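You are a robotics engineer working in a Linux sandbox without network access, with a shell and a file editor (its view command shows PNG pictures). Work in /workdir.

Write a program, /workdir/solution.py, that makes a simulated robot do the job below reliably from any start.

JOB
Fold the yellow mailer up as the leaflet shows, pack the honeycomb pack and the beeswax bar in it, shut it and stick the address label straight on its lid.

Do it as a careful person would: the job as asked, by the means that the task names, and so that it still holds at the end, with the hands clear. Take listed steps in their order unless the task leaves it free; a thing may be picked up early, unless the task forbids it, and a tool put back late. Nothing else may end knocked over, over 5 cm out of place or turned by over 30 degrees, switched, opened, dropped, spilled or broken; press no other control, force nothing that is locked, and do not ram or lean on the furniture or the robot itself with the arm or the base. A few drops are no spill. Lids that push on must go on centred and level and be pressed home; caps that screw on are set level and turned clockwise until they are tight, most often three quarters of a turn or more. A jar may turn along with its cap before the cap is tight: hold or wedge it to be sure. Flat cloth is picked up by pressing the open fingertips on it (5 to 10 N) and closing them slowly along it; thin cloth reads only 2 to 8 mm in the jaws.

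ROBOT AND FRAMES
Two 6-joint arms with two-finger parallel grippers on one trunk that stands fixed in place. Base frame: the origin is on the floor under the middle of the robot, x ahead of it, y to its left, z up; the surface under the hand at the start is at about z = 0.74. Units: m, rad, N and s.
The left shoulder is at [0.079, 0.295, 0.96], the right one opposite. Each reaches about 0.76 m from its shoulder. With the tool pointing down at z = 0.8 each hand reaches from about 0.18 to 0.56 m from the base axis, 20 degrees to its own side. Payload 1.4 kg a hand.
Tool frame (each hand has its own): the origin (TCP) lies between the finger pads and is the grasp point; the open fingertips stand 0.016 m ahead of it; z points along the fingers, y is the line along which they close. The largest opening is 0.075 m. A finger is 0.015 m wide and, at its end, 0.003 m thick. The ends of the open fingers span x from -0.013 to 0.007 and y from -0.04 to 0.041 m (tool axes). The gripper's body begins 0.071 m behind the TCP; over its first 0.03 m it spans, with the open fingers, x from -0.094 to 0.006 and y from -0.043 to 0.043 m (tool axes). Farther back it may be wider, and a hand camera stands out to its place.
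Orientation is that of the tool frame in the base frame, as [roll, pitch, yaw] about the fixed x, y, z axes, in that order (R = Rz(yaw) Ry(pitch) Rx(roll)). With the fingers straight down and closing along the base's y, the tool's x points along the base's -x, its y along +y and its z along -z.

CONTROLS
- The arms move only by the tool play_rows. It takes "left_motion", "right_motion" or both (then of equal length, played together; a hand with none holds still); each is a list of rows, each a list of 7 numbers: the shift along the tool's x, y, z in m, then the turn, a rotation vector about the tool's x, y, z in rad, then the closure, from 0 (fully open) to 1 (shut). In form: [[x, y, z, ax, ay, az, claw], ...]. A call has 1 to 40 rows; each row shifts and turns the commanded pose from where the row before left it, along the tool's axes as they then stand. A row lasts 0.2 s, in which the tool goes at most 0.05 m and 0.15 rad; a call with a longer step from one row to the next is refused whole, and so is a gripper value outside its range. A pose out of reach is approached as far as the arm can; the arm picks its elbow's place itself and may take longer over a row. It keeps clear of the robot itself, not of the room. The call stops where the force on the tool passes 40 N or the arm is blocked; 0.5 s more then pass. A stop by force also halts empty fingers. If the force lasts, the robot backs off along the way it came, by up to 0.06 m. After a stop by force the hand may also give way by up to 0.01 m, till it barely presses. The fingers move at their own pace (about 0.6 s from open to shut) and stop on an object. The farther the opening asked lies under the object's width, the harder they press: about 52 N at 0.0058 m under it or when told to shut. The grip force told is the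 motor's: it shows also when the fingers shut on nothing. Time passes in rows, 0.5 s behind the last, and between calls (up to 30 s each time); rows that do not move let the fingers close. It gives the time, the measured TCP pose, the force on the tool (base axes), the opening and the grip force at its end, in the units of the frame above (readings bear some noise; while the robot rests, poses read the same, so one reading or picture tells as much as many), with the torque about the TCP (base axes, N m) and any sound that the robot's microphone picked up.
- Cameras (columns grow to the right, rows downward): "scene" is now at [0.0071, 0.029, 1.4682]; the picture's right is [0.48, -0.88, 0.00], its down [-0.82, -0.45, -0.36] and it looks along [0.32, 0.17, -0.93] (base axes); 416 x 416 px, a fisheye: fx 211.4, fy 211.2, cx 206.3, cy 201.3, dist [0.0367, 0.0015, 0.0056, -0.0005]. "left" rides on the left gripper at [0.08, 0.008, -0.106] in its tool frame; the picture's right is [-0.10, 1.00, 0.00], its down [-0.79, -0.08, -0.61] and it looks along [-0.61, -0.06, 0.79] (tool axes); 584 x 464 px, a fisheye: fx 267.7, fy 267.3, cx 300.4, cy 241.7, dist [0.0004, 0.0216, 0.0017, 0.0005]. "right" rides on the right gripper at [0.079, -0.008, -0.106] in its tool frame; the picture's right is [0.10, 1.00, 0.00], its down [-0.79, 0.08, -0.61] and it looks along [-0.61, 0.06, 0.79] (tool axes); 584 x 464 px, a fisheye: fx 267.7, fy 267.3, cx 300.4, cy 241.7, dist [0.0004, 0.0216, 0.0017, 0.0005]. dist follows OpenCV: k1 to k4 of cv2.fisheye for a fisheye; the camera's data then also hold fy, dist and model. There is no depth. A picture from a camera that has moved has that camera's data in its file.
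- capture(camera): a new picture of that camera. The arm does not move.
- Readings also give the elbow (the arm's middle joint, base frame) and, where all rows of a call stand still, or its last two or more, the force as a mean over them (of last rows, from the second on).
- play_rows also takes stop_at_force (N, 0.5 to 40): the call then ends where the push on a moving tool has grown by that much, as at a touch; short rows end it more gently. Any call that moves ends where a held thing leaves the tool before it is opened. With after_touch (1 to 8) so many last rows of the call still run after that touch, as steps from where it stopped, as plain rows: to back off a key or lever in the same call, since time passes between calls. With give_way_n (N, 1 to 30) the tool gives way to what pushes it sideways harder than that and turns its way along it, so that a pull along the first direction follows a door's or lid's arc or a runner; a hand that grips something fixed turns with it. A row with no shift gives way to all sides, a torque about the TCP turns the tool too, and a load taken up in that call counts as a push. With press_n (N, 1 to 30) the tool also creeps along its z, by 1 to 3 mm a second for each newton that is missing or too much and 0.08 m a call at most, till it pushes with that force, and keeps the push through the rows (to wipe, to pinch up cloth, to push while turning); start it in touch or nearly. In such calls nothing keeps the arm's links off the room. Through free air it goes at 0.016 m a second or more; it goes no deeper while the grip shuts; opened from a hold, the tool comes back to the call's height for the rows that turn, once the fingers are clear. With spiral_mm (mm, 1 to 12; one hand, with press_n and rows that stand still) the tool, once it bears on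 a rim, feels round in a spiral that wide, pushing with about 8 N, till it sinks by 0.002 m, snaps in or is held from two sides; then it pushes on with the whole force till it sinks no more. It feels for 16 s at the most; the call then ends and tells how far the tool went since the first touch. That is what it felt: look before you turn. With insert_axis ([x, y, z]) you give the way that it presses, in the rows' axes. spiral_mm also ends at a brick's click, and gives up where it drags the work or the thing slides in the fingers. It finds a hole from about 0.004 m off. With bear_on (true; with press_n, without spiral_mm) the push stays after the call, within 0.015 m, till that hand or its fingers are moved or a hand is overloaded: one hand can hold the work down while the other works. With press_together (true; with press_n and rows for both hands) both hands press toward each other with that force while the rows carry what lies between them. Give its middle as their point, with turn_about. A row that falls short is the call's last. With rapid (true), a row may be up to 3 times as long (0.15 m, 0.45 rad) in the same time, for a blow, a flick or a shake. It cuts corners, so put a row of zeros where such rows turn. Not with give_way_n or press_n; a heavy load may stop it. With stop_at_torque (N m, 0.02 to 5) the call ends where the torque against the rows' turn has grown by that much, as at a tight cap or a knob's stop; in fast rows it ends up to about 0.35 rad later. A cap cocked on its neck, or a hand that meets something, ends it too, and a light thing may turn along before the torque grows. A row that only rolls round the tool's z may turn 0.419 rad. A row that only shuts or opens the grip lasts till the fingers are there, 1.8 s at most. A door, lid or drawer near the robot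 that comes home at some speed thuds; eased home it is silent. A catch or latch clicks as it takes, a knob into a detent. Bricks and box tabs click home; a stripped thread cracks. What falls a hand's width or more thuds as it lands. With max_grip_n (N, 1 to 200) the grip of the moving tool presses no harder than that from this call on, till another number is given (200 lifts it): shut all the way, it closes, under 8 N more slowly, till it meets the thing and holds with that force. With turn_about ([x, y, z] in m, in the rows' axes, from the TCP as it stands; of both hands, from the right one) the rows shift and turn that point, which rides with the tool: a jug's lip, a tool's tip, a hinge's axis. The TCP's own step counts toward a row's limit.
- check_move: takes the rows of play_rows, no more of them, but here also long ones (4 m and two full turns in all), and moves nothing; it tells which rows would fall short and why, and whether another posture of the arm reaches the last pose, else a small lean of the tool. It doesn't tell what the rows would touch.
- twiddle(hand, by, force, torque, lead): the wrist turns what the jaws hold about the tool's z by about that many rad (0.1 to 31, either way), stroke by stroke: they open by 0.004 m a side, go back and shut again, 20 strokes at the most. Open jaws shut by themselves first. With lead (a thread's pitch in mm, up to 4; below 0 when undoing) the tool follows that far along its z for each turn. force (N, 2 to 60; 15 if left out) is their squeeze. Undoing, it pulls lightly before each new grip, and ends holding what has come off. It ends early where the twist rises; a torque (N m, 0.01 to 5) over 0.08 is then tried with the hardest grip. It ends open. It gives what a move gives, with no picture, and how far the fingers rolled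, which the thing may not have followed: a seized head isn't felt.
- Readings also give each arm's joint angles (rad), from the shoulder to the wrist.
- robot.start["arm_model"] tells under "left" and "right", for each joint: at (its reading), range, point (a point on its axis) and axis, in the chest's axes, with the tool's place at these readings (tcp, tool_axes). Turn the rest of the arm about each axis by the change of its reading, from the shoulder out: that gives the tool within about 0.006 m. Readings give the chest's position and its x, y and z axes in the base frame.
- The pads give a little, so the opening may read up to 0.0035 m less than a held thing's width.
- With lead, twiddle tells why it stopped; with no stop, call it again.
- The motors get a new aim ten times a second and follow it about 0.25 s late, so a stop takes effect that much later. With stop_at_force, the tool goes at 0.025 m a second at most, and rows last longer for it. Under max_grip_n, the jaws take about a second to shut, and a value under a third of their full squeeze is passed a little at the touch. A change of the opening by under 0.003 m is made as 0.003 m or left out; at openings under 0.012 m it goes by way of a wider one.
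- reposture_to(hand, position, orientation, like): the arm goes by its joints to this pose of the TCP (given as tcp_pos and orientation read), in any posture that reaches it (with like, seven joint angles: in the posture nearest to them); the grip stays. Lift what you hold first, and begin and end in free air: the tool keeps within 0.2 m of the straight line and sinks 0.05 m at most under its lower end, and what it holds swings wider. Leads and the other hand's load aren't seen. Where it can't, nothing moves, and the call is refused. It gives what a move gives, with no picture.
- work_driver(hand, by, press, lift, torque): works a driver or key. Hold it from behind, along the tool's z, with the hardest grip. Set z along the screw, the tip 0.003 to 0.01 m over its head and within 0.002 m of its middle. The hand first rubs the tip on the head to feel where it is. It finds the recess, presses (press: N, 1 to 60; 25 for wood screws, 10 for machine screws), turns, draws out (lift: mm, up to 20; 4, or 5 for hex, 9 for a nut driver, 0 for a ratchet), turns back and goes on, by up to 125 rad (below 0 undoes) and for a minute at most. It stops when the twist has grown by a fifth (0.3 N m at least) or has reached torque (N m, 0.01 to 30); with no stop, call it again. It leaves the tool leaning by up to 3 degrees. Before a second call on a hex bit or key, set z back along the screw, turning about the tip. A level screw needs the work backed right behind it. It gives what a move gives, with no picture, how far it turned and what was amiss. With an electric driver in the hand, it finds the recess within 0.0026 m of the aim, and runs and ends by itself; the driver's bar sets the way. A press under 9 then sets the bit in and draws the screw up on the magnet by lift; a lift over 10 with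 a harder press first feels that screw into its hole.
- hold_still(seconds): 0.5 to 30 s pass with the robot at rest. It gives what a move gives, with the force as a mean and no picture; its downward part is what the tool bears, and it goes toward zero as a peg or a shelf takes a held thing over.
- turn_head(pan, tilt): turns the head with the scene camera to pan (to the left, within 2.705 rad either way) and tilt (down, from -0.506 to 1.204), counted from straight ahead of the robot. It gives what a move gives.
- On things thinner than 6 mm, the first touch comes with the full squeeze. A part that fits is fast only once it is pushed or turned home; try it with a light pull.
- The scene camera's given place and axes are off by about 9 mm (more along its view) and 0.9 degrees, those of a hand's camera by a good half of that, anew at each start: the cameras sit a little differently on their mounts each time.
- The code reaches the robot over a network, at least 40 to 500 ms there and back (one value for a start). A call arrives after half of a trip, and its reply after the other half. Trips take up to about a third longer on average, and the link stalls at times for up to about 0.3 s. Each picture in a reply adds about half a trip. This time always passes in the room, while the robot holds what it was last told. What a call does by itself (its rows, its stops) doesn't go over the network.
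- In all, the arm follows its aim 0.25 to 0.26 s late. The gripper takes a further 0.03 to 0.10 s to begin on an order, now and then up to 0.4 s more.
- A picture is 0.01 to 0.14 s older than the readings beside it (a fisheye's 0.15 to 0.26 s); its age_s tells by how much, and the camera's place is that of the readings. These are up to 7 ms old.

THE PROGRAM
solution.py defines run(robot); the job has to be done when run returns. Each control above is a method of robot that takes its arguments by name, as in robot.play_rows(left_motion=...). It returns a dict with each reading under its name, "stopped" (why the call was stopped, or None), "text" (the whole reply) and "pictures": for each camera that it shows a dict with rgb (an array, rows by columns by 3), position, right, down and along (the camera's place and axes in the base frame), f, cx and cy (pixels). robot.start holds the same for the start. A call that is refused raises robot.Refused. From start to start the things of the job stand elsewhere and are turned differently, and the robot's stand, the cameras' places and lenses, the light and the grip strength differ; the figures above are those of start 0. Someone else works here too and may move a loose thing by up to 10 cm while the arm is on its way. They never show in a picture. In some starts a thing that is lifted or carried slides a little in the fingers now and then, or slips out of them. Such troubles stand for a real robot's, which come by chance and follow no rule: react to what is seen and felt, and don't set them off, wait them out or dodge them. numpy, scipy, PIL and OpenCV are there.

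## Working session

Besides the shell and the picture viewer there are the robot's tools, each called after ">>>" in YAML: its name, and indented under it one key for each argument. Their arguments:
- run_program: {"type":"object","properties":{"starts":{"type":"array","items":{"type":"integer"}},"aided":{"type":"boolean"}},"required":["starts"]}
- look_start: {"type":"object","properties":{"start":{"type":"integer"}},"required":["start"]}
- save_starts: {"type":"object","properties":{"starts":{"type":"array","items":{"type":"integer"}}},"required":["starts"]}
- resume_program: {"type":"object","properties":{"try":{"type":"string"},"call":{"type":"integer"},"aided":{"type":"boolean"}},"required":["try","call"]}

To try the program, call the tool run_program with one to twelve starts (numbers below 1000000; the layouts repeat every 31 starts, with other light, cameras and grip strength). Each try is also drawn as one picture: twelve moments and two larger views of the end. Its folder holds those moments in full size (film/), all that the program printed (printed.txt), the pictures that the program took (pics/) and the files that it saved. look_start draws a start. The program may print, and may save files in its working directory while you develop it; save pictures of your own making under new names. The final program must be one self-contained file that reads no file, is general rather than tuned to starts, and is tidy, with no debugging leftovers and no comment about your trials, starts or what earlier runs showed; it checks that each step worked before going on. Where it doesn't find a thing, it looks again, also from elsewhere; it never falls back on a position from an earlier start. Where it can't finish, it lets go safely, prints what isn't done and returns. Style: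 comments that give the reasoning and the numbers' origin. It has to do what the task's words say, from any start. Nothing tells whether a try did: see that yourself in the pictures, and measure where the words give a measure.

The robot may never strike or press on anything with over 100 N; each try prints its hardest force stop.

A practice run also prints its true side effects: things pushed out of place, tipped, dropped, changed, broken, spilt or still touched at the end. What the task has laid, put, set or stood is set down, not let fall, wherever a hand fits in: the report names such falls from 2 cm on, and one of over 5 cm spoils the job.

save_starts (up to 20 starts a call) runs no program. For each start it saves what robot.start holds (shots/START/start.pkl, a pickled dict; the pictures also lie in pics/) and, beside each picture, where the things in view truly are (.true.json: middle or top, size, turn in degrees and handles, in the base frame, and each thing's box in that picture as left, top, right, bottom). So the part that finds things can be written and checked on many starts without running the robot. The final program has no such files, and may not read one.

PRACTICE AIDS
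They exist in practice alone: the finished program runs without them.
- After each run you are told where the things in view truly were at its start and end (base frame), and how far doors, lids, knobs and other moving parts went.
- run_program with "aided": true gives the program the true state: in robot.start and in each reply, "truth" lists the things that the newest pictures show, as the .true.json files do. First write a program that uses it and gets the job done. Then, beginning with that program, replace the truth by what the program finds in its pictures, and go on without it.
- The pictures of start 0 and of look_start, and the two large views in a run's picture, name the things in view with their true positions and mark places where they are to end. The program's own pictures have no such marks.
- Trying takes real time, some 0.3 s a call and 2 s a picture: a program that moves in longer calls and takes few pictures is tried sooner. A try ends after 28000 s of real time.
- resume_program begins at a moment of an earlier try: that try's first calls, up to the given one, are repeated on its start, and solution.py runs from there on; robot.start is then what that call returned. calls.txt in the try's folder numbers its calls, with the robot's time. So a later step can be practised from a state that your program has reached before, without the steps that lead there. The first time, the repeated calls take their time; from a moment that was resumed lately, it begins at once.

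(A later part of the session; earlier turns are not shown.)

```bash
cd /workdir/dev; W=200 ./lg.sh 68:128 seat | head -70; cat x_dev.py; cat lg.sh sm.sh
```

```text
== seat 814 350 1241
270 pinched l:[-96 -19 36] lag[-2 0 2] F[-1 -2 0] w8 g51 M(-1,-2,-0)
271 carried l:[-89 -15 37] lag[5 4 3] F[3 2 3] w8 g50 M(7,2,0) tilt2
 look (392,64,-90) err(2.7,1.7,0.4) found0.91 moved(6,2,-0) Lt90/81 Li90/98 Rt90/80 Ri90/99
277 touch l:[-95 -4 59] lag[-3 -0 6] F[-0 -4 13] w0 g40 M(-4,-1,0) tilt1 Lt=87 Li=93
278 press l:[-94 -7 57] lag[-2 -3 -0] F[-0 -0 18] w0 g40 M(-3,-2,-0) Lt=91 Li=89
282 touch r:[93 -6 61] lag[1 -2 4] F[-0 -1 8] M(-3,-2,0)
283 press r:[93 -8 57] lag[1 -4 -2] F[-0 -2 21] M(-3,-1,-0) Rt=91 Ri=89
 look (392,64,-90) err(3.4,2.2,0.4) found0.91 moved(-3,-2,-0)
285 done M(-3,-2,-0)
== pack 873 373 1313
tight left 0.3
tight left 0.31
grip (0, -1)
 spot left pack (295,274,2) score0.92 found0.70 err(-1.8,-0.7,-0.2)
288 taken l:[-213 -99 9] lag[0 -1 2] F[0 -0 0] w56 g26 M(-3,-2,-0)
289 carrying l:[-214 -97 23] lag[-0 0 1] F[0 -0 -2] w56 g26 M(-3,-2,-0)
290 carrying l:[-318 -29 23] lag[-1 0 1] F[0 -3 0] w56 g26 M(-3,-2,-0)
292 down l:[-318 -29 10] lag[-1 0 3] F[0 -1 4] w56 g26 M(-3,-2,-0)
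 look (392,64,-90) err(3.0,2.3,0.4) found0.91 moved(-3,-2,-0)
 spot scene pack (396,101,-90) score0.23 found-1.00 err(31.2,-279.1,75.4)
 spot scene pack (366,377,15) score0.88 found1.00 err(0.4,-2.7,0.5)
tight left 0.3
tight left 0.42
grip (0, -1)
 spot left pack (368,381,15) score0.93 found0.72 err(2.4,1.4,0.0)
298 taken l:[-321 -24 10] lag[-0 0 3] F[0 -0 2] w56 g26 M(-3,-2,-0)
299 carrying l:[-321 -24 21] lag[-0 0 -0] F[0 -0 -3] w56 g26 M(-3,-2,-0)
300 carrying l:[-317 -27 22] lag[-0 0 0] F[-1 2 -3] w56 g26 M(-3,-2,-0)
302 down l:[-317 -26 10] lag[-0 1 3] F[-1 0 3] w56 g26 M(-3,-2,-0)
 look (392,64,-90) err(3.4,2.3,0.4) found0.92 moved(-3,-2,-0)
 spot scene pack (396,100,-90) score0.23 found-1.00 err(34.3,-277.6,75.4)
 spot scene pack (363,375,16) score0.87 found1.00 err(0.8,-2.8,0.8)
tight left 0.3
tight left 0.31
grip (0, -1)
 spot left pack (365,379,15) score0.94 found0.70 err(2.6,0.8,-0.2)
308 taken l:[-318 -27 9] lag[-0 -0 2] F[0 -0 0] w56 g24 M(-3,-2,-0)
309 carrying l:[-318 -27 21] lag[-0 -0 -1] F[0 0 -2] w56 g25 M(-3,-2,-0)
310 carrying l:[-317 -30 22] lag[0 -0 0] F[0 0 -2] w56 g25 M(-3,-2,-0)
312 down l:[-317 -28 9] lag[-0 0 2] F[0 0 1] w56 g25 M(-3,-2,-0)
 look (392,64,-90) err(3.3,2.3,0.4) found0.92 moved(-3,-2,-0)
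 spot scene pack (396,103,-90) score0.23 found-1.00 err(36.3,-274.1,75.4)
 spot scene pack (361,375,15) score0.88 found1.00 err(1.4,-2.1,-0.0)
tight left 0.3
tight left 0.31
grip (0, -1)
 spot left pack (363,379,15) score0.92 found0.71 err(3.0,2.0,-0.1)
318 taken l:[-320 -30 8] lag[-1 -1 1] F[0 -1 0] w56 g25 M(-3,-2,-0)
319 carrying l:[-319 -28 22] lag[-0 0 0] F[0 1 -2] w56 g26 M(-3,-2,-0)
320 carrying l:[-317 -29 22] lag[-0 0 0] F[-0 2 -1] w56 g26 M(-3,-2,-0)
322 down l:[-319 -29 9] lag[-1 0 2] F[-0 0 0] w56 g25 M(-3,-2,-0)
 look (392,64,-90) err(2.9,2.3,0.4) found0.92 moved(-3,-2,-0)
 spot scene pack (396,103,-90) score0.23 found-1.00 err(35.3,-275.8,75.4)
 spot scene pack (362,376,15) score0.87 found1.00 err(0.4,-3.0,-0.2)
tight left 0.3
tight left 0.31
grip (0, -1)
 spot left pack (364,380,15) score0.92 found0.71 err(2.7,1.2,-0.1)
328 taken l:[-320 -28 8] lag[-0 0 1] F[0 -0 2] w56 g25 M(-3,-2,-0)
329 carrying l:[-320 -29 20] lag[-0 -0 -1] F[0 1 -2] w56 g25 M(-3,-2,-0)
330 carrying l:[-318 -29 20] lag[-1 0 -1] F[-1 1 -1] w56 g25 M(-3,-2,-0)
332 down l:[-317 -29 8] lag[-0 0 1] F[-0 0 -0] w56 g25 M(-3,-2,-0)
 look (392,64,-90) err(3.2,2.3,0.4) found0.92 moved(-3,-2,-0)
 spot scene pack (396,101,-90) score0.23 found-1.00 err(36.3,-277.5,76.4)
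 spot scene pack (360,376,15) score0.87 found1.00 err(0.2,-2.1,1.4)
tight left 0.3
tight left 0.31
grip (0, -1)
 spot left pack (362,380,15) score0.93 found0.70 err(2.3,1.8,1.0)

import time, pickle, os, base64, io, zlib, traceback
np.set_printoptions(precision=1, suppress=True, linewidth=170)
_log=open('log.txt','w')
def print(*a):
    _log.write(' '.join(str(x) for x in a)+'\n'); _log.flush()
def pname(n):
    n=n[14:]
    return {'front wall':'front','back wall':'back','tuck flap':'tuck'}.get(n) or n.replace('lid wing','wing').replace('wall top','top').replace(' wall','')
def short(n): return n if ' ' not in n else n[0].upper()+''.join(w[0] for w in n.split()[1:])
n4=1
class Dev:
    gauge=(0j,1+0j); things={}; first=0; true=None; shown={}; rec=[]; calls=0; job=None; extra=''
def read_truth(reply):
    T=reply.get('truth')
    if not T: return
    if Dev.true is None: Dev.true=Box(0,0,0)
    T=[dict(t) for t in T]
    for t in T:
        for k in('centre','pivot'):
            if k in t: c=Dev.gauge[0]+Dev.gauge[1]*complex(*t[k][:2]); t[k]=[round(float(c.real),3+(n4)),round(float(c.imag),3+n4),t[k][2]]
        if 'yaw' in t: t['yaw']=round(float(t['yaw']+np.degrees(np.angle(Dev.gauge[1]))),1)
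    B=Dev.true; P=[];Q=[]
    for t in T:
        if t['name']=='yellow mailer': B.x,B.y=t['centre'][:2]; B.yaw=t['yaw']; B.tilt=t['tilt']; P.append((0,0)); Q.append(t['centre'][:2])
        elif 'now' in t: B.angles[pname(t['name'])]=t['now']
        else:
            for n in THINGS:
                if t['name'].endswith(n) and 'centre' in t:
                    o=Dev.things.get(n); Dev.things[n]=t
                    if o and n!='label' and Dev.job and n in Dev.job.things and np.linalg.norm(np.subtract(o['centre'],t['centre']))>0.012: print('  MOVED',n,o['centre'],o['yaw'],'->',t['centre'],t['yaw'],t['tilt'])
    fr=B.frames()
    for t in T:
        if 'now' in t:
            n=pname(t['name']); R,o=fr[n]; a=PANELS[n][1]
            if n in('front','back','lid','tuck') or n.split()[1] in('outer','top','inner'): P.append((R@[*a,0]+o)[:2]/1000); Q.append(t['pivot'][:2])
    if len(P)>=4:
        P=np.array(P)@[1,1j];Q=np.array(Q)@[1,1j]; r=np.sum((Q-Q.mean())*np.conj(P-P.mean())); r/=abs(r); o=Q.mean()-r*P.mean()
        B.x,B.y,B.yaw=o.real,o.imag,np.degrees(np.angle(r))
def snap(job,q,w):
    b=Dev.true or job.box
    if b: Dev.rec.append(dict(q=q,w=w,box=(b.x,b.y,b.yaw,dict(b.angles)),tag=job.tag))
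class Spy:
    def __init__(s,r): s.r=r; s.start=r.start; s.Refused=r.Refused
    def __getattr__(s,n):
        def f(**k):
            o=getattr(s.r,n)(**k); Dev.calls+=1; read_truth(o)
            for l in o['text'].split('\n'):
                if any(w in l for w in('sound','heard','click','thud','slip','left the')): print('  >>',l[:200])
            if Dev.job and n!='capture':
                for q,w in o.get('trace',[({h:np.array(o[h+'_joint angles'])[JOINTS] for h in HANDS},{h:o[h+'_grip_width'] for h in HANDS})]): snap(Dev.job,q,w)
            return o
        return f
def show(job,tag,*hands):
    B=Dev.true
    if B is None: return
    o=[f'{len(Dev.rec)-1} {tag}']; M=job.box
    for h in hands:
        a=job.arms[h]; o.append(f"{h[0]}:{M.local(a.where())} lag{M.R.T@(a.where()-a.aim.p)*1000} F{M.R.T@a.force}"+(f" w{a.width*1000:.1f} g{job.rig.reply[h+'_finger_force']:.0f}" if job.rig.reply[h+'_finger_force']>1 else ''))
    d=M.local(B.p(0,0,0)); dy=(B.yaw-M.yaw+180)%360-180
    if np.hypot(*d[:2])>1.5 or abs(dy)>0.7: o.append(f'M({d[0]:.0f},{d[1]:.0f},{dy:.0f})')
    if getattr(B,'tilt',0): o.append(f'tilt{B.tilt}')
    for n,v in B.angles.items():
        if abs(v-Dev.shown.get(n,0))>=1.5: o.append(f'{short(n)}={v:.0f}'); Dev.shown[n]=v
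    print(*o)
def spoil(job,side):
    job.spoilt=getattr(job,'spoilt',{}); n=job.spoilt[side]=job.spoilt.get(side,0)+1
    hit=SPOIL and n<=3 and kind(job)==HANDS.index(side)
    if hit: print('Trying a spoilt lock')
    return hit
SPOIL=True
kind=lambda job:round(job.rig.robot.start['left_tcp_pos'][0]*1e4)%4
_on_ear=Job.on_ear
def on_ear(job,side,back,pitch,opening):
    if SPOIL and kind(job)==2 and back>81: back,pitch=81,pitch-(back-81)
    return _on_ear(job,side,back,pitch,opening)
Job.on_ear=on_ear
Job.spoil=spoil
Job.show=show; Job.tag=''
def misses(rig,paths):
    for hand in paths:
        a=rig.arms[hand]
        if a.miss>0.002: print("out of reach",a.name,np.round(a.aim.p*1000),round(a.miss,4),np.degrees(a.q_goal))
        a.miss=0.0
Rig.misses=misses
def planned(job,view):
    print("stations",[(round(b.x,3),round(b.y,3)) for b in job.stations.values()])
    pickle.dump(dict(lens=view.lens,p=view.p,R=view.R,box=(job.box.x,job.box.y,job.box.yaw),things={n:(t.x,t.y,t.yaw,t.size,t.base) for n,t in job.things.items()}),open('plan.pkl','wb'))
Job.planned=planned
wrap=lambda a,m=360:(a+m/2)%m-m/2
def seen(job,view,box,found,gains):
    if len(gains)>1: print('  states',np.round(np.array(gains)-gains[0]+5))
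    B=Dev.true
    if B is None: print('  look',round(box.x*1000),round(box.y*1000),round(box.yaw,1),f'found{found:.2f}'); return
    e=B.local(box.p(0,0,0)); m=job.box.local(B.p(0,0,0))
    print(f'  look ({B.x*1000:.0f},{B.y*1000:.0f},{B.yaw:.0f}) err({e[0]:.1f},{e[1]:.1f},{wrap(box.yaw-B.yaw):.1f}) found{found:.2f} moved({m[0]:.0f},{m[1]:.0f},{wrap(B.yaw-job.box.yaw):.0f})',
          *[f'{short(n)}{box.angles[n]:.0f}/{B.angles[n]:.0f}' for n in PANELS if abs(box.angles[n]-B.angles[n])>8])
    Dev.views.append(dict(tag=job.tag,lens={k:v for k,v in view.lens.items()},p=view.p,R=view.R,true=(B.x,B.y,B.yaw,dict(B.angles)),belief=(job.box.x,job.box.y,job.box.yaw,dict(job.box.angles)),q={h:(a.q,a.width) for h,a in job.arms.items()}))
def spotted(job,view,name,thing,score,found):
    t=Dev.things.get(name)
    print(f'  spot {view.source[0]} {name} ({thing.x*1000:.0f},{thing.y*1000:.0f},{thing.yaw:.0f}) score{score:.2f} found{found:.2f}',
          f"err({(thing.x-t['centre'][0])*1000:.1f},{(thing.y-t['centre'][1])*1000:.1f},{wrap(thing.yaw-t['yaw'],180):.1f})" if t else '')
def measured(job,view,bodies,held,found):
    t=Dev.things.get('label')
    print('  held',held,f'found{found:.2f}',bodies[0].mean(0)*1000,t and (t['centre'],t['yaw'],t['tilt']))
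Job.likelies=lambda job,name,a,b:name in GOODS and b[1]>a[1]-0.05 and b[1]>0.33 and print(f'  lies {name} {a[1]:.2f} {b[1]:.2f}')
Job.seen=seen;Job.spotted=spotted;Job.measured=measured;Dev.views=[]
_cal=Job.calibrate
def calibrate(job,count):
    _cal(job,count);B=Dev.true;print('  cal',len(job.eyes.sights),'res',np.sqrt(np.mean(job.eyes.res**2)).round(2),'worst',np.sqrt(np.mean(job.eyes.res**2,1)).max().round(2))
    if B:
        r=np.exp(1j*np.radians(job.box.yaw-B.yaw));o=complex(job.box.x,job.box.y)-r*complex(B.x,B.y);print('  gauge',round((job.box.x-B.x)*1000,1),round((job.box.y-B.y)*1000,1),round(wrap(job.box.yaw-B.yaw),1))
        Dev.gauge=(o+r*Dev.gauge[0],r*Dev.gauge[1]);Dev.things={};job.rig.wait(0.5)
Job.calibrate=calibrate
class Saver(pickle.Pickler):
    def persistent_id(s,o):
        if isinstance(o,Spy): return 'robot'
        if isinstance(o,type) and globals().get(o.__name__) is o and o.__module__==Job.__module__: return o.__name__
        if isinstance(o,np.ndarray) and o.ndim==3 and o.dtype==np.uint8: return 'None'
        if isinstance(o,View): return 'None'
class Loader(pickle.Unpickler):
    def persistent_load(s,n): return s.robot if n=='robot' else globals().get(n)
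def save_state(job,name):
    f=io.BytesIO(); Saver(f).dump(dict(gauge=Dev.gauge,true=Dev.true,things=Dev.things,shown=Dev.shown,job=job))
    pickle.dump(dict(calls=Dev.calls,data=zlib.compress(f.getvalue())),open(f'state_{name}.pkl','wb'))
EXPECT=dict(rbe=['right back ear'],lbe=['left back ear'],lfe=['left front ear'],rfe=['right front ear'],front=['front'],lr=['left inner'],rr=['right inner'],wings=['right wing','left wing'])
def run(robot):
    global RUN
    t0=time.time(); robot=Spy(robot)
    if STATE and robot.start['time']>0:
        RUN,st=STATE[min(STATE,key=lambda t:abs(t-robot.start['time']))]; st=pickle.loads(base64.b64decode(st)); L=Loader(io.BytesIO(zlib.decompress(st['data']))); L.robot=robot; d=L.load()
        Dev.gauge=d.get('gauge',Dev.gauge); Dev.first=Dev.calls=st['calls']; Dev.true,Dev.things,Dev.shown,job=d['true'],d['things'],d['shown'],d['job']
    else: job=Job(robot)
    Dev.job=job
    try:
        for name,(_,f) in zip(NAMES,job.steps()):
            if name not in RUN: continue
            save_state(job,name); job.tag=name; print('==',name,job.rig.reply['time'],Dev.calls,round(time.time()-t0)); f(); job.show('done')
            if Dev.true and name in EXPECT:
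                bad=[(k,Dev.true.angles[k]) for k in EXPECT[name] if Dev.true.angles[k]<70]
                if bad: print('FAILED',bad); break
        else: print('== DONE',job.rig.reply['time'],Dev.calls,round(time.time()-t0))
        save_state(job,'end')
    except Exception as e:
        print('FAILED',repr(e)); print(traceback.format_exc()[-900:] if not isinstance(e,(Unfinished,Upset)) else '')
    finally:
        pickle.dump(dict(rec=Dev.rec,err={h:a.err for h,a in job.arms.items()}),open('rec.pkl','wb')); pickle.dump(Dev.views,open('views.pkl','wb'))
NAMES='find bring rbe front lfe lbe rfe lr rr seat pack wings tuck close turn label'.split()
_put=Job.put
def put(job,name,goal,grip):
    if TRIAL and name=='pack' and goal.base==FLOOR and not hasattr(job,'tried') and round(job.rig.robot.start['left_tcp_pos'][0]*1e4)%4==0:
        job.tried=1;print('Trying a misplaced pack');goal=Thing(*job.box.p(0,4,0)[:2],goal.yaw+10,goal.size,FLOOR)
    _put(job,name,goal,grip)
Job.put=put;TRIAL=False
# compact log of a run: lg.sh RUN:START [from-stage [to-stage]] 
d=$(ls -d /workdir/runs/$(printf %03d ${1%%:*})_start${1##*:})
awk -v a="${2:-find}" -v b="${3:-zzz}" '/^== /{if(p&&s==b)exit; s=$2; if(s==a)p=1} p' $d/log.txt | grep -v "${X:-^pitch\|^hold\| let \|located$}" | sed -E 's/([0-9])\.[0-9]? /\1 /g; s/([0-9])\.[0-9]?\]/\1]/g; s/\[ +/[/g; s/ +/ /g; s/ \]/]/g; s/ w0 g3[0-9]//g; s/np.float64//g' | cut -c1-${W:-190}
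# sm.sh RUN : anomalies of all starts of a run, by stage
for d in /workdir/runs/$(printf %03d $1)_start*; do echo "--- ${d##*start}: $(awk '/^== /{s=$2; if(s=="DONE")print "DONE",$3; next} /RETRY|Trying|FAILED|tight|stopped|MOVED|nudged|out of reach|>> /{ if($0 !~ /heard: click(, click)*$/) print s":"$0}' $d/log.txt | sed -E 's/np.float64//g; s/ +/ /g; s/stopped: stopped in row [0-9]+//; s/\(the readings.*//; s/approached as far as the arm can//' | cut -c1-${W:-120} | uniq | tr '\n' ';')"; done
```

```bash
cd /workdir/dev; cat p_core.py
```

```text
import contextlib
import itertools
import re
from functools import partial

import cv2
import numpy as np
from scipy.spatial import ConvexHull, cKDTree
from scipy.spatial.transform import Rotation
from scipy.stats import qmc

HANDS = ("left", "right")
TABLE = 0.74
X, Y, UP = np.eye(3)


class Upset(Exception):
    """A step has gone wrong in a way that a fresh look and another try may mend."""


class Unfinished(Exception):
    """The job cannot go on."""


def unit(v):
    v = np.asarray(v, float)
    return v / np.linalg.norm(v)


def rot(v):
    """Rotation matrix of a rotation vector (Rodrigues)."""
    return cv2.Rodrigues(np.asarray(v, float))[0]


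def rotvec(R):
    return Rotation.from_matrix(R).as_rotvec()


def rx(deg):
    return rot([np.radians(deg), 0, 0])


def ry(deg):
    return rot([0, np.radians(deg), 0])


def rz(deg):
    return rot([0, 0, np.radians(deg)])


def cross(a, b):
    return np.array([a[1] * b[2] - a[2] * b[1], a[2] * b[0] - a[0] * b[2], a[0] * b[1] - a[1] * b[0]])


DOWN = np.diag([-1.0, 1.0, -1.0])
TIP = np.array([0.0, 0.0, 0.016])
JOINTS = [0, 1, 3, 4, 5, 6]
STIFFNESS = np.array([250, 300, 250, 12, 12, 9.0])


def skin(corners, spacing):
    """Points all over the convex hull of some corners, about spacing apart."""
    corners, points = np.array(corners, float), []
    for a, b, c in corners[ConvexHull(corners).simplices]:
        n = int(max(np.linalg.norm(b - a), np.linalg.norm(c - a), np.linalg.norm(c - b)) / spacing) + 1
        points += [a + (b - a) * i / n + (c - a) * j / n for i in range(n + 1) for j in range(n + 1 - i)]
    points = np.array(points)
    return points[np.unique(np.round(points / spacing), axis=0, return_index=True)[1]]


def block(xs, ys, zs):
    return np.array([[x, y, z] for x in xs for y in ys for z in zs], float)


def tube(a, b, radius, rings):
    u = unit(cross(b - a, [0.3, 0.5, 0.8]))
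    v = cross(unit(b - a), u)
    turn = np.arange(10)[:, None] * np.pi / 5
    return (np.linspace(a, b, rings)[:, None] + radius * (np.cos(turn) * u + np.sin(turn) * v)).reshape(-1, 3)


# The hand's shape in tool axes. A finger is a triangular blade: straight on the camera's side, sloping by 45 degrees on
# the other, 3 mm thick at its end. Behind it come the gripper's body, its motor and the camera on a stalk.
BLADE = np.r_[skin(np.r_[block((6, -6), (0, 3), (16,)), block((6,), (0, 22), (-55,)), block((-60,), (0, 24), (-35, -55))], 6),
              skin(np.r_[block((6,), (0, 22), (-55, -71)), block((-60,), (0, 24), (-35,)), block((-100,), (0, 28), (-45, -71))], 10)] / 1000
PALM = np.r_[skin(block((-94, 6), (-43, 43), (-101, -71)), 12), tube(np.array([-44, 0, -101]), np.array([-44, 0, -200]), 33, 7),
             tube(np.array([-10, 0, -100]), np.array([80, 0, -122]), 12, 8), skin(block((68, 98), (-22, 22), (-136, -104)), 10)] / 1000


class Arm:
    """One arm's kinematics, as read and as it truly stands."""

    load = np.zeros((0, 3))

    def __init__(self, name, start):
        m = start["arm_model"][name]
        self.name = name
        chest = np.array(start["chest position"])
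        self.at = np.array(m["at"])[JOINTS]
        self.range = np.array(m["range"])[JOINTS]
        self.point = np.array(m["point"])[JOINTS] + chest
        self.axis = np.array([unit(m["axis"][j]) for j in JOINTS])
        self.tcp = np.array(m["tcp"]) + chest
        self.tool = Rotation.from_matrix(np.array(m["tool_axes"]).T).as_matrix()
        # errors: 6 joint offsets, foot turn and shift, camera mount turn and shift
        self.err = np.zeros(18)
        self.aim = None
        self.miss = 0.0  # dev
        self.read(start)
        self.sync()
        self.q_home = self.q

    def read(self, reply):
        n = self.name
        self.q = np.array(reply[n + "_joint angles"])[JOINTS]
        self.p = np.array(reply[n + "_tcp_pos"])
        self.R = Rotation.from_euler("xyz", reply[n + "_orientation"]).as_matrix()
        self.force = np.array(reply.get(n + "_mean force", reply[n + "_wrist_force"]))
        self.width = reply[n + "_grip_width"]

    def sync(self):
        self.cmd = (self.p, self.R)
        self.aim = Aim(*self.pose(), self.aim.claw if self.aim else 0.0)
        self.q_goal = self.q

    def chain(self, q):
        R, t = np.eye(3), np.zeros(3)
        axes, points = [], []
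        for j in range(6):
            a, p = R @ self.axis[j], R @ self.point[j] + t
            axes.append(a)
            points.append(p)
            Q = rot(a * (q[j] - self.at[j]))
            R, t = Q @ R, Q @ (t - p) + p
        return R @ self.tcp + t, R @ self.tool, np.array(axes), np.array(points)

    def true_chain(self, q, err=None):
        err = self.err if err is None else err
        p, R, axes, points = self.chain(q + err[:6])
        F, foot = rot(err[6:9]), self.point[0]
        return F @ (p - foot) + foot + err[9:12], F @ R, axes @ F.T, (points - foot) @ F.T + foot + err[9:12]

    def exact_q(self):
        """Joint angles refined by the pose reading, which has more digits."""
        p, R, axes, points = self.chain(self.q)
        J = np.vstack([np.cross(axes, p - points).T, axes.T * 0.1])
        e = np.r_[self.p - p, rotvec(self.R @ R.T) * 0.1]
        return self.q + np.linalg.solve(J.T @ J + 1e-4 * np.eye(6), J.T @ e)

    def pose(self):
        """True place of the shut fingertips and the tool's axes."""
        p, R = self.true_chain(self.exact_q())[:2]
        return p + R @ TIP, R

    def solve(self, tip, R, q):
        """Joint angles for a true pose, and how far they miss it."""
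        p = tip - R @ TIP
        for _ in range(40):
            pq, Rq, axes, points = self.true_chain(q)
            e = np.r_[p - pq, rotvec(R @ Rq.T) * 0.2]
            miss = np.linalg.norm(e)
            if miss < 2e-5:
                break
            J = np.vstack([np.cross(axes, pq - points).T, axes.T * 0.2])
            step = np.linalg.solve(J.T @ J + 1e-5 * np.eye(6), J.T @ e)
            step *= min(1.0, 0.4 / np.abs(step).max())
            new = np.clip(q + step, self.range[:, 0] + 0.01, self.range[:, 1] - 0.01)
            if np.abs(new - q).max() < 1e-5:
                break
            q = new
        return q, miss

    def posture(self, aim):
        """The joint angles for an aim; None unless there is room to spare at the joints and the elbow is not yet straight."""
        # the fourth joint lies about 0.25 m behind the fingertips, which rules most poses out at once
        if np.linalg.norm(aim.tip() + aim.R @ [-0.044, 0, -0.256] - self.point[1]) > 0.55:
            return None
        q, miss = self.solve(aim.tip(), aim.R, self.q_home)
        points = self.chain(q)[3]
        spare = np.minimum(q - self.range[:, 0], self.range[:, 1] - q).min()
        return q if miss < 1e-3 and spare > 0.08 and np.linalg.norm(points[3] - points[1]) < 0.497 else None

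    def aim_at(self, q, claw):
        p, R = self.true_chain(q)[:2]
        return Aim(p + R @ TIP, R, claw)

    def shape(self, q, claw):
        """Points on the hand, the wrist and the forearm."""
        p, R, axes, at = self.true_chain(q)
        finger = BLADE + [0, 0.0375 * (1 - claw), 0]
        return np.r_[np.r_[finger, finger * [1, -1, 1], PALM, self.load] @ R.T + p, tube(at[3] - 0.038 * axes[3], at[3] + 0.038 * axes[3], 0.033, 5),
                     tube(at[4] - 0.07 * axes[4], at[4] + 0.02 * axes[4], 0.03, 6), tube(at[3], at[2] + 0.04 * UP, 0.03, 14)]

    def sweep(self, aims):
        return np.vstack([self.shape(self.solve(aim.tip(), aim.R, self.q_home)[0], aim.claw) for aim in aims])

    def row(self, aim):
        """The row that takes the commanded pose to an aim."""
        self.q_goal, miss = self.solve(aim.tip(), aim.R, self.q_goal)
        self.miss = max(self.miss, miss)  # dev
        axes, points = self.true_chain(self.q_goal)[2:]
        p, R = self.chain(self.q_goal + (np.cross(axes, aim.p - points) @ aim.push + axes @ aim.twist) / STIFFNESS)[:2]
        p0, R0 = self.cmd
        shift, turn = R0.T @ (p - p0), rotvec(R0.T @ R)
        # a row that would be too long is cut to the limit; the next one makes up for it
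        part = 1 / max(1, np.linalg.norm(shift) / 0.0495, np.linalg.norm(turn) / 0.149)
        self.cmd, self.aim = (p0 + R0 @ shift * part, R0 @ rot(turn * part)), aim
        return [float(v) for v in np.r_[shift * part, turn * part, aim.claw]]

    def where(self):
        """True place of the tool point that the last aim was about."""
        tip, R = self.pose()
        return tip + R @ (self.aim.at - TIP)


class Aim:
    """Where a point of the tool (at) is to be, the tool's axes, the closure and the force it is to exert."""

    twist = np.zeros(3)

    def __init__(self, p, R, claw, at=TIP, push=(0, 0, 0), twist=(0, 0, 0)):
        self.p, self.R, self.claw = np.asarray(p, float), R, float(claw)
        self.at, self.push, self.twist = np.asarray(at, float), np.asarray(push, float), np.asarray(twist, float)

    def tip(self):
        return self.p + self.R @ (TIP - self.at)

    def but(self, shift=0.0, **changes):
        values = dict(p=self.p + shift, R=self.R, claw=self.claw, at=self.at, push=self.push, twist=self.twist)
        return Aim(**{**values, **changes})

    def turned(self, point, Q):
        return self.but(p=point + Q @ (self.p - point), R=Q @ self.R)

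    def toward(self, other, t):
        p = self.p + self.R @ (other.at - self.at)
        R = self.R @ rot(rotvec(self.R.T @ other.R) * t)
        return Aim(p + (other.p - p) * t, R, other.claw, other.at, self.push + (other.push - self.push) * t,
                   self.twist + (other.twist - self.twist) * t)


class Rig:
    def __init__(self, robot):
        self.robot = robot
        self.reply, self.clicks, self.blocked = robot.start, 0, set()
        self.arms = {h: Arm(h, robot.start) for h in HANDS}

    def note(self, reply):
        self.reply = reply
        self.clicks += (reply.get("heard") or "").count("click")
        for arm in self.arms.values():
            arm.read(reply)
        return reply

    def anchor(self, hand):
        """Rows are relative; an absolute order to stay put tells what the commanded pose is."""
        arm = self.arms[hand]
        p, R = arm.p, arm.R
        try:
            self.note(self.robot.reposture_to(hand=hand, position=p.tolist(), like=list(self.reply[hand + "_joint angles"]),
                                              orientation=Rotation.from_matrix(R).as_euler("xyz").tolist()))
        except self.robot.Refused:
            pass
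        arm.sync()
        arm.cmd = (p, R)

    def move(self, paths, step=0.035, turn=0.12, rest=0, tries=3, **options):
        """paths: {hand: [Aim, ...]}, equally long, with straight lines between."""
        steps = {hand: [] for hand in paths}
        for goals in zip(*paths.values()):
            starts = [(steps[hand] or [self.arms[hand].aim])[-1] for hand in paths]
            n = max(max(1, np.linalg.norm(b.tip() - a.tip()) / step, np.linalg.norm(rotvec(a.R.T @ b.R)) / turn, np.linalg.norm(b.push - a.push) / 3)
                    for a, b in zip(starts, goals))
            for hand, a, b in zip(paths, starts, goals):
                steps[hand] += [a.toward(b, t) for t in np.linspace(0, 1, int(np.ceil(n - 1e-6)) + 1)[1:]]
        steps = {hand: aims + aims[-1:] * rest for hand, aims in steps.items()}
        count = len(steps[hand])
        for first in range(0, count, 40):
            rows = {hand + "_motion": [self.arms[hand].row(aim) for aim in aims[first:first + 40]] for hand, aims in steps.items()}
            self.misses(paths)  # dev
            reply = self.note(self.robot.play_rows(**rows, **options))
            if reply["stopped"] or "out of reach" in reply["text"]:
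                print("stopped:", reply["stopped"], [l for l in reply["text"].split("\n") if "out of reach" in l])  # dev
                # a stop voids the commands of both arms, so a hand that was holding has to bear on again
                resting = {hand: [arm.aim] for hand, arm in self.arms.items() if hand not in paths}
                for hand in HANDS:
                    self.anchor(hand)
                if resting and tries:
                    self.move(resting, tries=0)
                short = re.search(r"out of reach.*?row (\d+)", reply["text"])
                row = re.search(r"row (\d+) \((\w+) hand", reply["stopped"] or "")
                lost = row and "left the tool" in reply["stopped"]
                if lost and len(self.arms[row[2]].load):
                    self.arms[row[2]].load = Arm.load
                    raise Upset("a thing has slipped out of the fingers")
                # Card that springs off a finger also counts as a thing lost, and a row that falls short ends the call.
                # The move then goes on; only a blocked moving hand is a reason to give it up.
                if reply["stopped"] and (not row or row[2] in paths and not lost):
                    self.blocked.update(paths)
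                    raise Upset("a hand has met something in its way")
                done = first + (int(row[1]) - 1 if row else int(short[1]) if short else count)
                if done < count and not tries:
                    raise Upset("a hand does not get there")
                if done < count:
                    self.move({hand: aims[done:] for hand, aims in steps.items()}, step, turn, 0, tries - 1, **options)
                return

    def go(self, hand, *path, **options):
        self.move({hand: path}, **options)

    def wait(self, seconds):
        self.note(self.robot.hold_still(seconds=seconds))


def tool(jaws, camera, lean=0.0, pitch=0.0):
    """Tool axes: fingers down, closing along jaws, the camera on the given side; the tips are then swung
    away from the camera by pitch and toward jaws by lean (degrees)."""
    x = cross(UP, jaws)
    x = unit(x) * np.sign(x @ camera)
    R = np.c_[x, cross(-UP, x), -UP]
    return rot(cross(-UP, unit(jaws)) * np.radians(lean)) @ rot(cross(UP, x) * np.radians(pitch)) @ R


def fingertip(R, toward, opening):
    """The tool point at the gripping face's end, on the finger that lies toward this direction. It is the corner
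    on the camera's side, which is lowest when the tips swing away from the camera."""
    return TIP + [0.006, np.sign(R[:, 1] @ toward) * opening / 2000, 0]


def corner(R):
    """The lowest corner of the shut fingertips."""
    return TIP + [0.006, -0.003 * np.sign(R[2, 1]), 0]


def claw(opening):
    """The closure for an opening in mm."""
    return 1 - opening / 75
```

```bash
cd /workdir/dev; cat p_box.py p_plan.py; cat t_pitch.py; cat stubs.py
```

```text
# The blank as it lies flat, in mm: x to its right, y toward the lid, origin in the middle of the floor.
# Each panel: its parent, a point of its crease, the way it points from there, and its outline.
CARD = 2.6
PANELS = {
    "floor": (None, (0, 0), (0, 1), [(-98, -59), (98, -59), (98, 59), (-98, 59)]),
    "front": ("floor", (0, -59), (0, -1), [(-94.7, -59), (-94.7, -116.5), (94.7, -116.5), (94.7, -59)]),
    "back": ("floor", (0, 59), (0, 1), [(94.7, 59), (94.7, 117), (-94.7, 117), (-94.7, 59)]),
    "lid": ("back", (0, 117), (0, 1), [(87, 117), (87, 231.7), (-87, 231.7), (-87, 117)]),
    "tuck": ("lid", (0, 231.7), (0, 1), [(82.5, 231.7), (82.5, 262), (80, 274), (74, 281), (64, 284), (-64, 284),
                                         (-74, 281), (-80, 274), (-82.5, 262), (-82.5, 231.7)]),
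}
SIDE_PANELS = {
    "front ear": ("front", (94.7, -88), [(94.7, -114.8), (123, -113.2), (148.5, -100), (148.5, -62), (94.7, -62)]),
    "back ear": ("back", (94.7, 88), [(94.7, 62), (148.5, 62), (148.5, 100), (123, 113.2), (94.7, 114.8)]),
    "wing": ("lid", (87, 188), [(87, 119.5), (100, 123.5), (110, 131), (122, 146), (135.5, 168), (135.5, 209), (87, 225.5)]),
    "outer": ("floor", (98, 0), [(98, -60.5), (156, -60.5), (156, 60.5), (98, 60.5)]),
    "top": ("outer", (156, 0), [(156, -56.5), (163, -56.3), (163, 56.3), (156, 56.5)]),
    "inner": ("top", (163, 0), [(163, -56.3), (218, -53.5), (218, 53.5), (163, 56.3)]),
}
SIGN = {"left": -1, "right": 1}
for _side, _s in SIGN.items():
    for _name, (_parent, _at, _outline) in SIDE_PANELS.items():
        PANELS[f"{_side} {_name}"] = (f"{_side} {_parent}" if _parent in SIDE_PANELS else _parent, (_s * _at[0], _at[1]), (_s, 0),
                                      [(_s * x, y) for x, y in _outline[::_s]])
SLABS = [(name, np.array([(x, y, z) for x, y in outline for z in (-CARD / 2, CARD / 2)])) for name, (*_, outline) in PANELS.items()]
SLABS += [(side + " inner", block((s * 218, s * 220.5), (t * 21, t * 41), (-CARD / 2, CARD / 2))) for side, s in SIGN.items() for t in (-1, 1)]
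FACES = {name: skin([(x, y, z) for x, y in panel[3] for z in (-0.1, 0.1)], 5) for name, panel in PANELS.items()}


class Box:
    """Where the mailer is and how far each crease is folded (degrees)."""

    def __init__(self, x, y, yaw, angles=None):
        self.x, self.y, self.yaw = x, y, yaw
        self.angles = dict.fromkeys(PANELS, 0.0) if angles is None else dict(angles)

    @property
    def R(self):
        return rz(self.yaw)

    def p(self, x, y, z):
        """A place given in the mailer's axes (mm over the table), in the base frame."""
        return np.array([self.x, self.y, TABLE]) + self.R @ np.array([x, y, z], float) / 1000

    def local(self, p):
        return self.R.T @ (p - [self.x, self.y, TABLE]) * 1000

    def frames(self, angles=None):
        """For each panel the turn and shift that take the flat card's middle plane to the mailer's axes."""
        angles = {**self.angles, **(angles or {})}
        frames = {"floor": (np.eye(3), np.array([0, 0, CARD / 2]))}
        for name, (parent, at, out, _) in PANELS.items():
            if parent:
                R, t = frames[parent]
                Q, at = rot(np.array([out[1], -out[0], 0]) * np.radians(angles[name])), np.array([*at, 0])
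                frames[name] = (R @ Q, t + R @ (at - Q @ at))
        return frames

    def on(self, name, point, angles=None):
        """A point of a panel (as given on the flat blank) and the panel's axes, in the base frame."""
        R, t = self.frames(angles)[name]
        return self.p(*(R @ np.array(point, float) + t)), self.R @ R

    def at(self, x, y, yaw, **angles):
        return Box(x, y, yaw, {**self.angles, **angles})

    def bodies(self):
        """The corners of each convex part, in the base frame."""
        frames, R, middle = self.frames(), self.R, self.p(0, 0, 0)
        return [(corners @ frames[name][0].T + frames[name][1]) @ R.T / 1000 + middle for name, corners in SLABS]

    def standing(self, angles=None, but=()):
        """Points on all the card that stands clear of the table."""
        points = np.vstack([FACES[name] @ R.T + t for name, (R, t) in self.frames(angles).items() if name == "floor" or name not in but])
        return points[points[:, 2] > 12] @ self.R.T / 1000 + self.p(0, 0, 0)

    def spots(self):
        """Places (mailer's axes) where a fingertip can press: on card that lies flat, away from edges and from what stands."""
        frames = self.frames()
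        flat = np.zeros((420, 460), np.uint8)
        for name, (*_, outline) in PANELS.items():
            if frames[name][0][2, 2] > 0.99:
                cv2.fillPoly(flat, [np.int32(outline) + [230, 125]], 1)
        inside = cv2.distanceTransform(flat, cv2.DIST_L2, 5)
        spots = np.array([(x, y, CARD) for x in range(-210, 211, 15) for y in range(-105, 280, 15) if inside[y + 125, x + 230] > 22])
        standing = self.standing()
        if len(standing):
            tree = cKDTree((standing - self.p(0, 0, 0)) @ self.R[:, :2] * 1000)
            spots = spots[tree.query(spots[:, :2])[0] > 70]
        return spots


class Thing:
    """A block that stands on the table: its middle, the way its length points, and its size in mm."""

    def __init__(self, x, y, yaw, size, base=TABLE):
        self.x, self.y, self.yaw, self.size, self.base = x, y, yaw, size, base

    def p(self, x, y, z):
        return np.array([self.x, self.y, self.base]) + rz(self.yaw) @ np.array([x, y, z], float) / 1000

    def at(self, x, y, yaw):
        return Thing(x, y, yaw, self.size, self.base)

    def bodies(self):
        length, width, height = self.size
        return [block((-length / 2, length / 2), (-width / 2, width / 2), (0, height)) @ rz(self.yaw).T / 1000 + self.p(0, 0, 0)]

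    def points(self):
        return skin(self.bodies()[0], 0.006)


def patches(*rectangles):
    """Points 10 mm apart over some rectangles (x from, x to, y from, y to)."""
    return np.vstack([block(np.linspace(x0, x1, int(abs(x1 - x0) / 10) + 2), np.linspace(y0, y1, int((y1 - y0) / 10) + 2), [0])
                      for x0, x1, y0, y1 in rectangles])


def look_up(image, points):
    col, row = np.moveaxis(np.round(cells(points[..., :2])).astype(int), -1, 0)
    return image[np.clip(row, 0, image.shape[0] - 1), np.clip(col, 0, image.shape[1] - 1)]


def placed(points, box):
    return points @ box.R.T / 1000 + box.p(0, 0, 0)


# The room that each part of the work takes, in the mailer's axes: the card, and the parts of a hand that are lower than the
# feeder's top (on the right) or the goods' (on the left). The figures follow from the hand's shape and its aims.
BLANK = np.vstack([np.linspace([*a, 0], [*b, 0], 5) for *_, outline in PANELS.values() for a, b in zip(outline, outline[1:] + outline[:1])])
FLAT_WORK = np.r_[BLANK, patches((140, 213, 60, 185), (-272, -218, -45, 50), (-190, -140, 60, 145))]
ROLL_WORK = patches((-130, 330, -65, 60), (220, 300, -168, -65), (218, 264, 60, 95))
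LID_WORK = patches((-150, 150, -90, 90))
# The blank turns about a point 50 mm behind the floor's middle, where its enclosing circle is least.
PIVOT = np.array([0, 50, 0])


class Table:
    """The table's top and what stands on it besides the things of the job, as the scene camera shows it."""

    def __init__(self, view, known):
        opened = lambda mask: grown(~grown(~mask, 0.007), 0.007)
        blue = view.map("yellow") < -0.5
        _, parts, stats, _ = cv2.connectedComponentsWithStats(np.uint8(opened(blue)))
        top = fill([RASTER[blue & (parts > 0) & (stats[parts, cv2.CC_STAT_AREA] * CELL ** 2 > 0.01)]])
        self.inside = distance(~top)
        # card may hang over the front edge; behind the table's middle, whatever is not blue may be the leaflet
        self.other = opened(~blue & ~grown(view.covers(*known), 0.012) & (top | (RASTER[..., 0] > 0.5)))
        rim = RASTER[::4, ::4][(self.other & grown(~self.other, 0.012) & (RASTER[..., 0] < 0.8))[::4, ::4]]
        self.wall = np.vstack([np.c_[rim, np.full(len(rim), TABLE + z)] for z in np.arange(0, 0.28, 0.012)])

    def clearance(self, things):
        """How far each cell is from the nearest obstacle; below 0 inside one."""
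        taken = self.other | fill(body for thing in things for body in thing.bodies())
        return distance(taken) - distance(~taken)

    def station(self, work, fixed, loose, near, spread):
        """A place for the mailer, its front toward the robot: near a wanted one, with room for the work and on the table."""
        free, goods = self.clearance(fixed), [distance(fill(thing.bodies())) for thing in loose]

        def cost(box):
            points = placed(work, box)
            short = max(0.018 - look_up(free, points).min(), 0.025 - look_up(self.inside, box.p(0, -81, 0)), 0)
            return (np.sum(((np.array([box.x, box.y]) - near) / spread) ** 2) + (short / 0.004) ** 2
                    + sum(0.7 * (look_up(good, points).min() < 0.025) for good in goods))

        return min((Box(x, y, -90) for x in np.arange(0.38, 0.451, 0.005) for y in np.arange(-0.12, 0.261, 0.005)), key=cost)


class Route:
    """The cheapest ways to slide and turn the flat blank to a goal, on a grid of 2 cm and 10 degrees."""

    STEP = np.array([0.02, 0.02, 10])
    MOVES = np.array([move for move in np.ndindex(3, 3, 3) if move != (1, 1, 1)]) - 1
    # a turn of 10 degrees takes the fingertips about 3 cm
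    LENGTHS = np.linalg.norm(MOVES * [0.02, 0.02, 0.03], axis=1)

    def __init__(self, table, fixed, loose, goal):
        self.goal, self.first = goal, np.r_[goal.p(*PIVOT)[:2], goal.yaw] - self.STEP * [10, 18, 0]
        free, goods = table.clearance(fixed), distance(fill(body for thing in loose for body in thing.bodies()))
        middles = (np.stack(np.meshgrid(range(21), range(37), indexing="ij"), -1) * 0.02 + self.first[:2])
        cost = np.zeros((21, 37, 36))
        for k in range(36):
            points = middles[:, :, None] + ((BLANK - PIVOT) @ rz(goal.yaw + 10 * k).T)[:, :2] / 1000
            near = np.maximum(0.045 - look_up(free, points).min(2), 0) / 0.01
            hanging = np.maximum(np.mean(look_up(table.inside, points) == 0, 2) - 0.05, 0) / 0.05
            far = np.maximum(np.linalg.norm((middles - [0.43, 0]) * [1, 0.5], axis=2) - 0.08, 0) / 0.03
            cost[..., k] = 1 + near ** 3 + 1000 * np.mean(look_up(free, points) <= 0, 2) + hanging ** 2 + far ** 2 + (look_up(goods, points).min(2) < 0.03)
        cost[[0, -1]] = cost[:, [0, -1]] = 1e6
        self.cost, self.togo = cost, np.full(cost.shape, np.inf)
        self.togo[10, 18, 0] = 0
        for _ in range(70):
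            for move, length in zip(self.MOVES, self.LENGTHS):
                self.togo = np.minimum(self.togo, np.roll(self.togo, -move, (0, 1, 2)) + cost * length)

    def poses(self, box):
        """The blank's poses from where it is to the goal."""
        here = np.r_[box.p(*PIVOT)[:2], box.yaw]
        node, path = np.clip(np.round((here - self.first) / self.STEP).astype(int), [1, 1, -999], [19, 35, 999]), [here]
        index = lambda node: tuple(np.transpose(node % self.cost.shape))
        while self.togo[index(node)] > 0:
            node = node + self.MOVES[np.argmin(self.togo[index(node + self.MOVES)] + self.cost[index(node)] * self.LENGTHS)]
            path.append(self.first + node * self.STEP)
        path = np.array(path[:max(len(path) - 1, 1)] + [self.first + node * self.STEP])
        path[1:-1] = (path[:-2] + path[1:-1] + path[2:]) / 3
        return [box.at(*(np.array([x, y]) - (rz(yaw) @ PIVOT)[:2] / 1000), yaw) for x, y, yaw in path]
from stubs import *
S=loadsol();f=fake(S,3);job=S.Job(S.Spy(f))
A={n:90 for n in('back','front','left back ear','right back ear','left front ear','right front ear')}
for x in(0.37,0.385,0.41,0.44):
    for y in(-0.1,-0.03,0.05,0.16):
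        job.box=S.Box(x,y,-90).at(x,y,-90,**A);room=job.room('right',beside=[],but=S.PANELS);o=[]
        for p in(47,52,57,62,67):
            a=job.on_ear('right',90,p,0);q=job.arms['right'].posture(a)
            o.append('  - ' if q is None else f'{room.at(q,1,False):4.1f}')
        print(x,y,*o)
print(np.degrees(job.arms['right'].range))
import sys,os,pickle,time,io,zlib,numpy as np
sys.path.insert(0,'/workdir/dev')
from dry import *
from scipy.spatial import cKDTree
def fake(S,st):
    f=Fake(S,pickle.load(open(f'/workdir/shots/{int(st)%31}/start.pkl','rb')))
    f.r.update(left_finger_force=0,right_finger_force=0);pr=f.play_rows;f.held=0
    def play(**k):
        o=pr(**k);o['heard']='click, click' if k.get('max_grip_n')==7 else None
        for h in S.HANDS:
            a=f.a[h]
            if o[h+'_grip_width']<1e-4 and hasattr(a,"last") and (abs(a.last.p[1])<0.5 or h=="left" and f.held): o[h+'_grip_width']=f.held if h=='left' and f.held else 0.002*f.pinched[h]
        return o
    f.play_rows=play;f.pinched=dict(left=0,right=0);return f
class V:
    source=('scene',)
    def fit(s,make,spread,*a): make(np.zeros(len(spread))); return np.zeros(len(spread)),None,1.0
    def misses(s,t): return 0
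    def agreement(s,box): return box.angles['lid']
def stub(S,f):
    S.Eyes.view=lambda s,*a:V();S.Job.calibrate=lambda s,n:None
    S.Job.locate=lambda s,view,box,*a,**k:(box,1.0,box.angles);S.Job.spot=lambda s,v,n,r:s.things[n].at(s.things[n].x,s.things[n].y,s.things[n].yaw)
    def wrapm(name,before=None,after=None):
        g=getattr(S.Job,name)
        def w(s,*a,**k):
            if before: before(*a)
            o=g(s,*a,**k)
            if after: after(*a)
            return o
        setattr(S.Job,name,w)
    wrapm('take',lambda n,g:setattr(f,'held',S.THINGS[n][0][1]/1000-0.002));wrapm('put',None,lambda *a:setattr(f,'held',0))
    S.Job.boxed=lambda s,v,n:s.things[n] if s.things[n].base==S.FLOOR else None
    def rim(s):
        R=s.box.R@S.tool(-S.X,-S.Y,30,10);a=S.Aim(s.box.p(94.5,5,60),R,1,S.corner(R));s.travel('right',a.but(S.UP*0.015));s.rig.go('right',a.but(push=-S.UP*0.01))
    S.Job.hold_rim=rim;S.Job.held=lambda s:True
    wrapm('roll',lambda h,*a:f.pinched.update({h:4}),lambda h,*a:f.pinched.update({h:0}))
    wrapm('pinch',lambda h,*a:f.pinched.update({h:1}));wrapm('let_go',lambda h,*a:f.pinched.update({h:0}))
def finish(S,job,f):
    print('time',round(f.t),'calls',f.n)
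    pickle.dump(dict(rec=S.Dev.rec,err={h:a.err for h,a in job.arms.items()}),open('rec.pkl','wb'))
    worst={}
    for r in S.Dev.rec:
        P=[job.arms[h].shape(r['q'][h],1-r['w'][h]/0.075) for h in S.HANDS]
        d=min(cKDTree(P[0]).query(P[1],distance_upper_bound=.1)[0].min(),.1);t=min(cKDTree(S.TRUNK).query(np.vstack(P),distance_upper_bound=.1)[0].min(),.1)
        worst[r['tag']]=np.minimum(worst.get(r['tag'],1),[d,t])
    print('hands/trunk',' '.join(f'{k}:{v[0]*1000:.0f}/{v[1]*1000:.0f}' for k,v in worst.items()))
    print(os.popen('grep "^==\\|reach\\|tight\\|stations\\|RETRY\\|Trying\\|grip\\|nudge" log.txt | cut -c1-110 | sed "s/np.float64//g"').read().replace('\n','; '))
```

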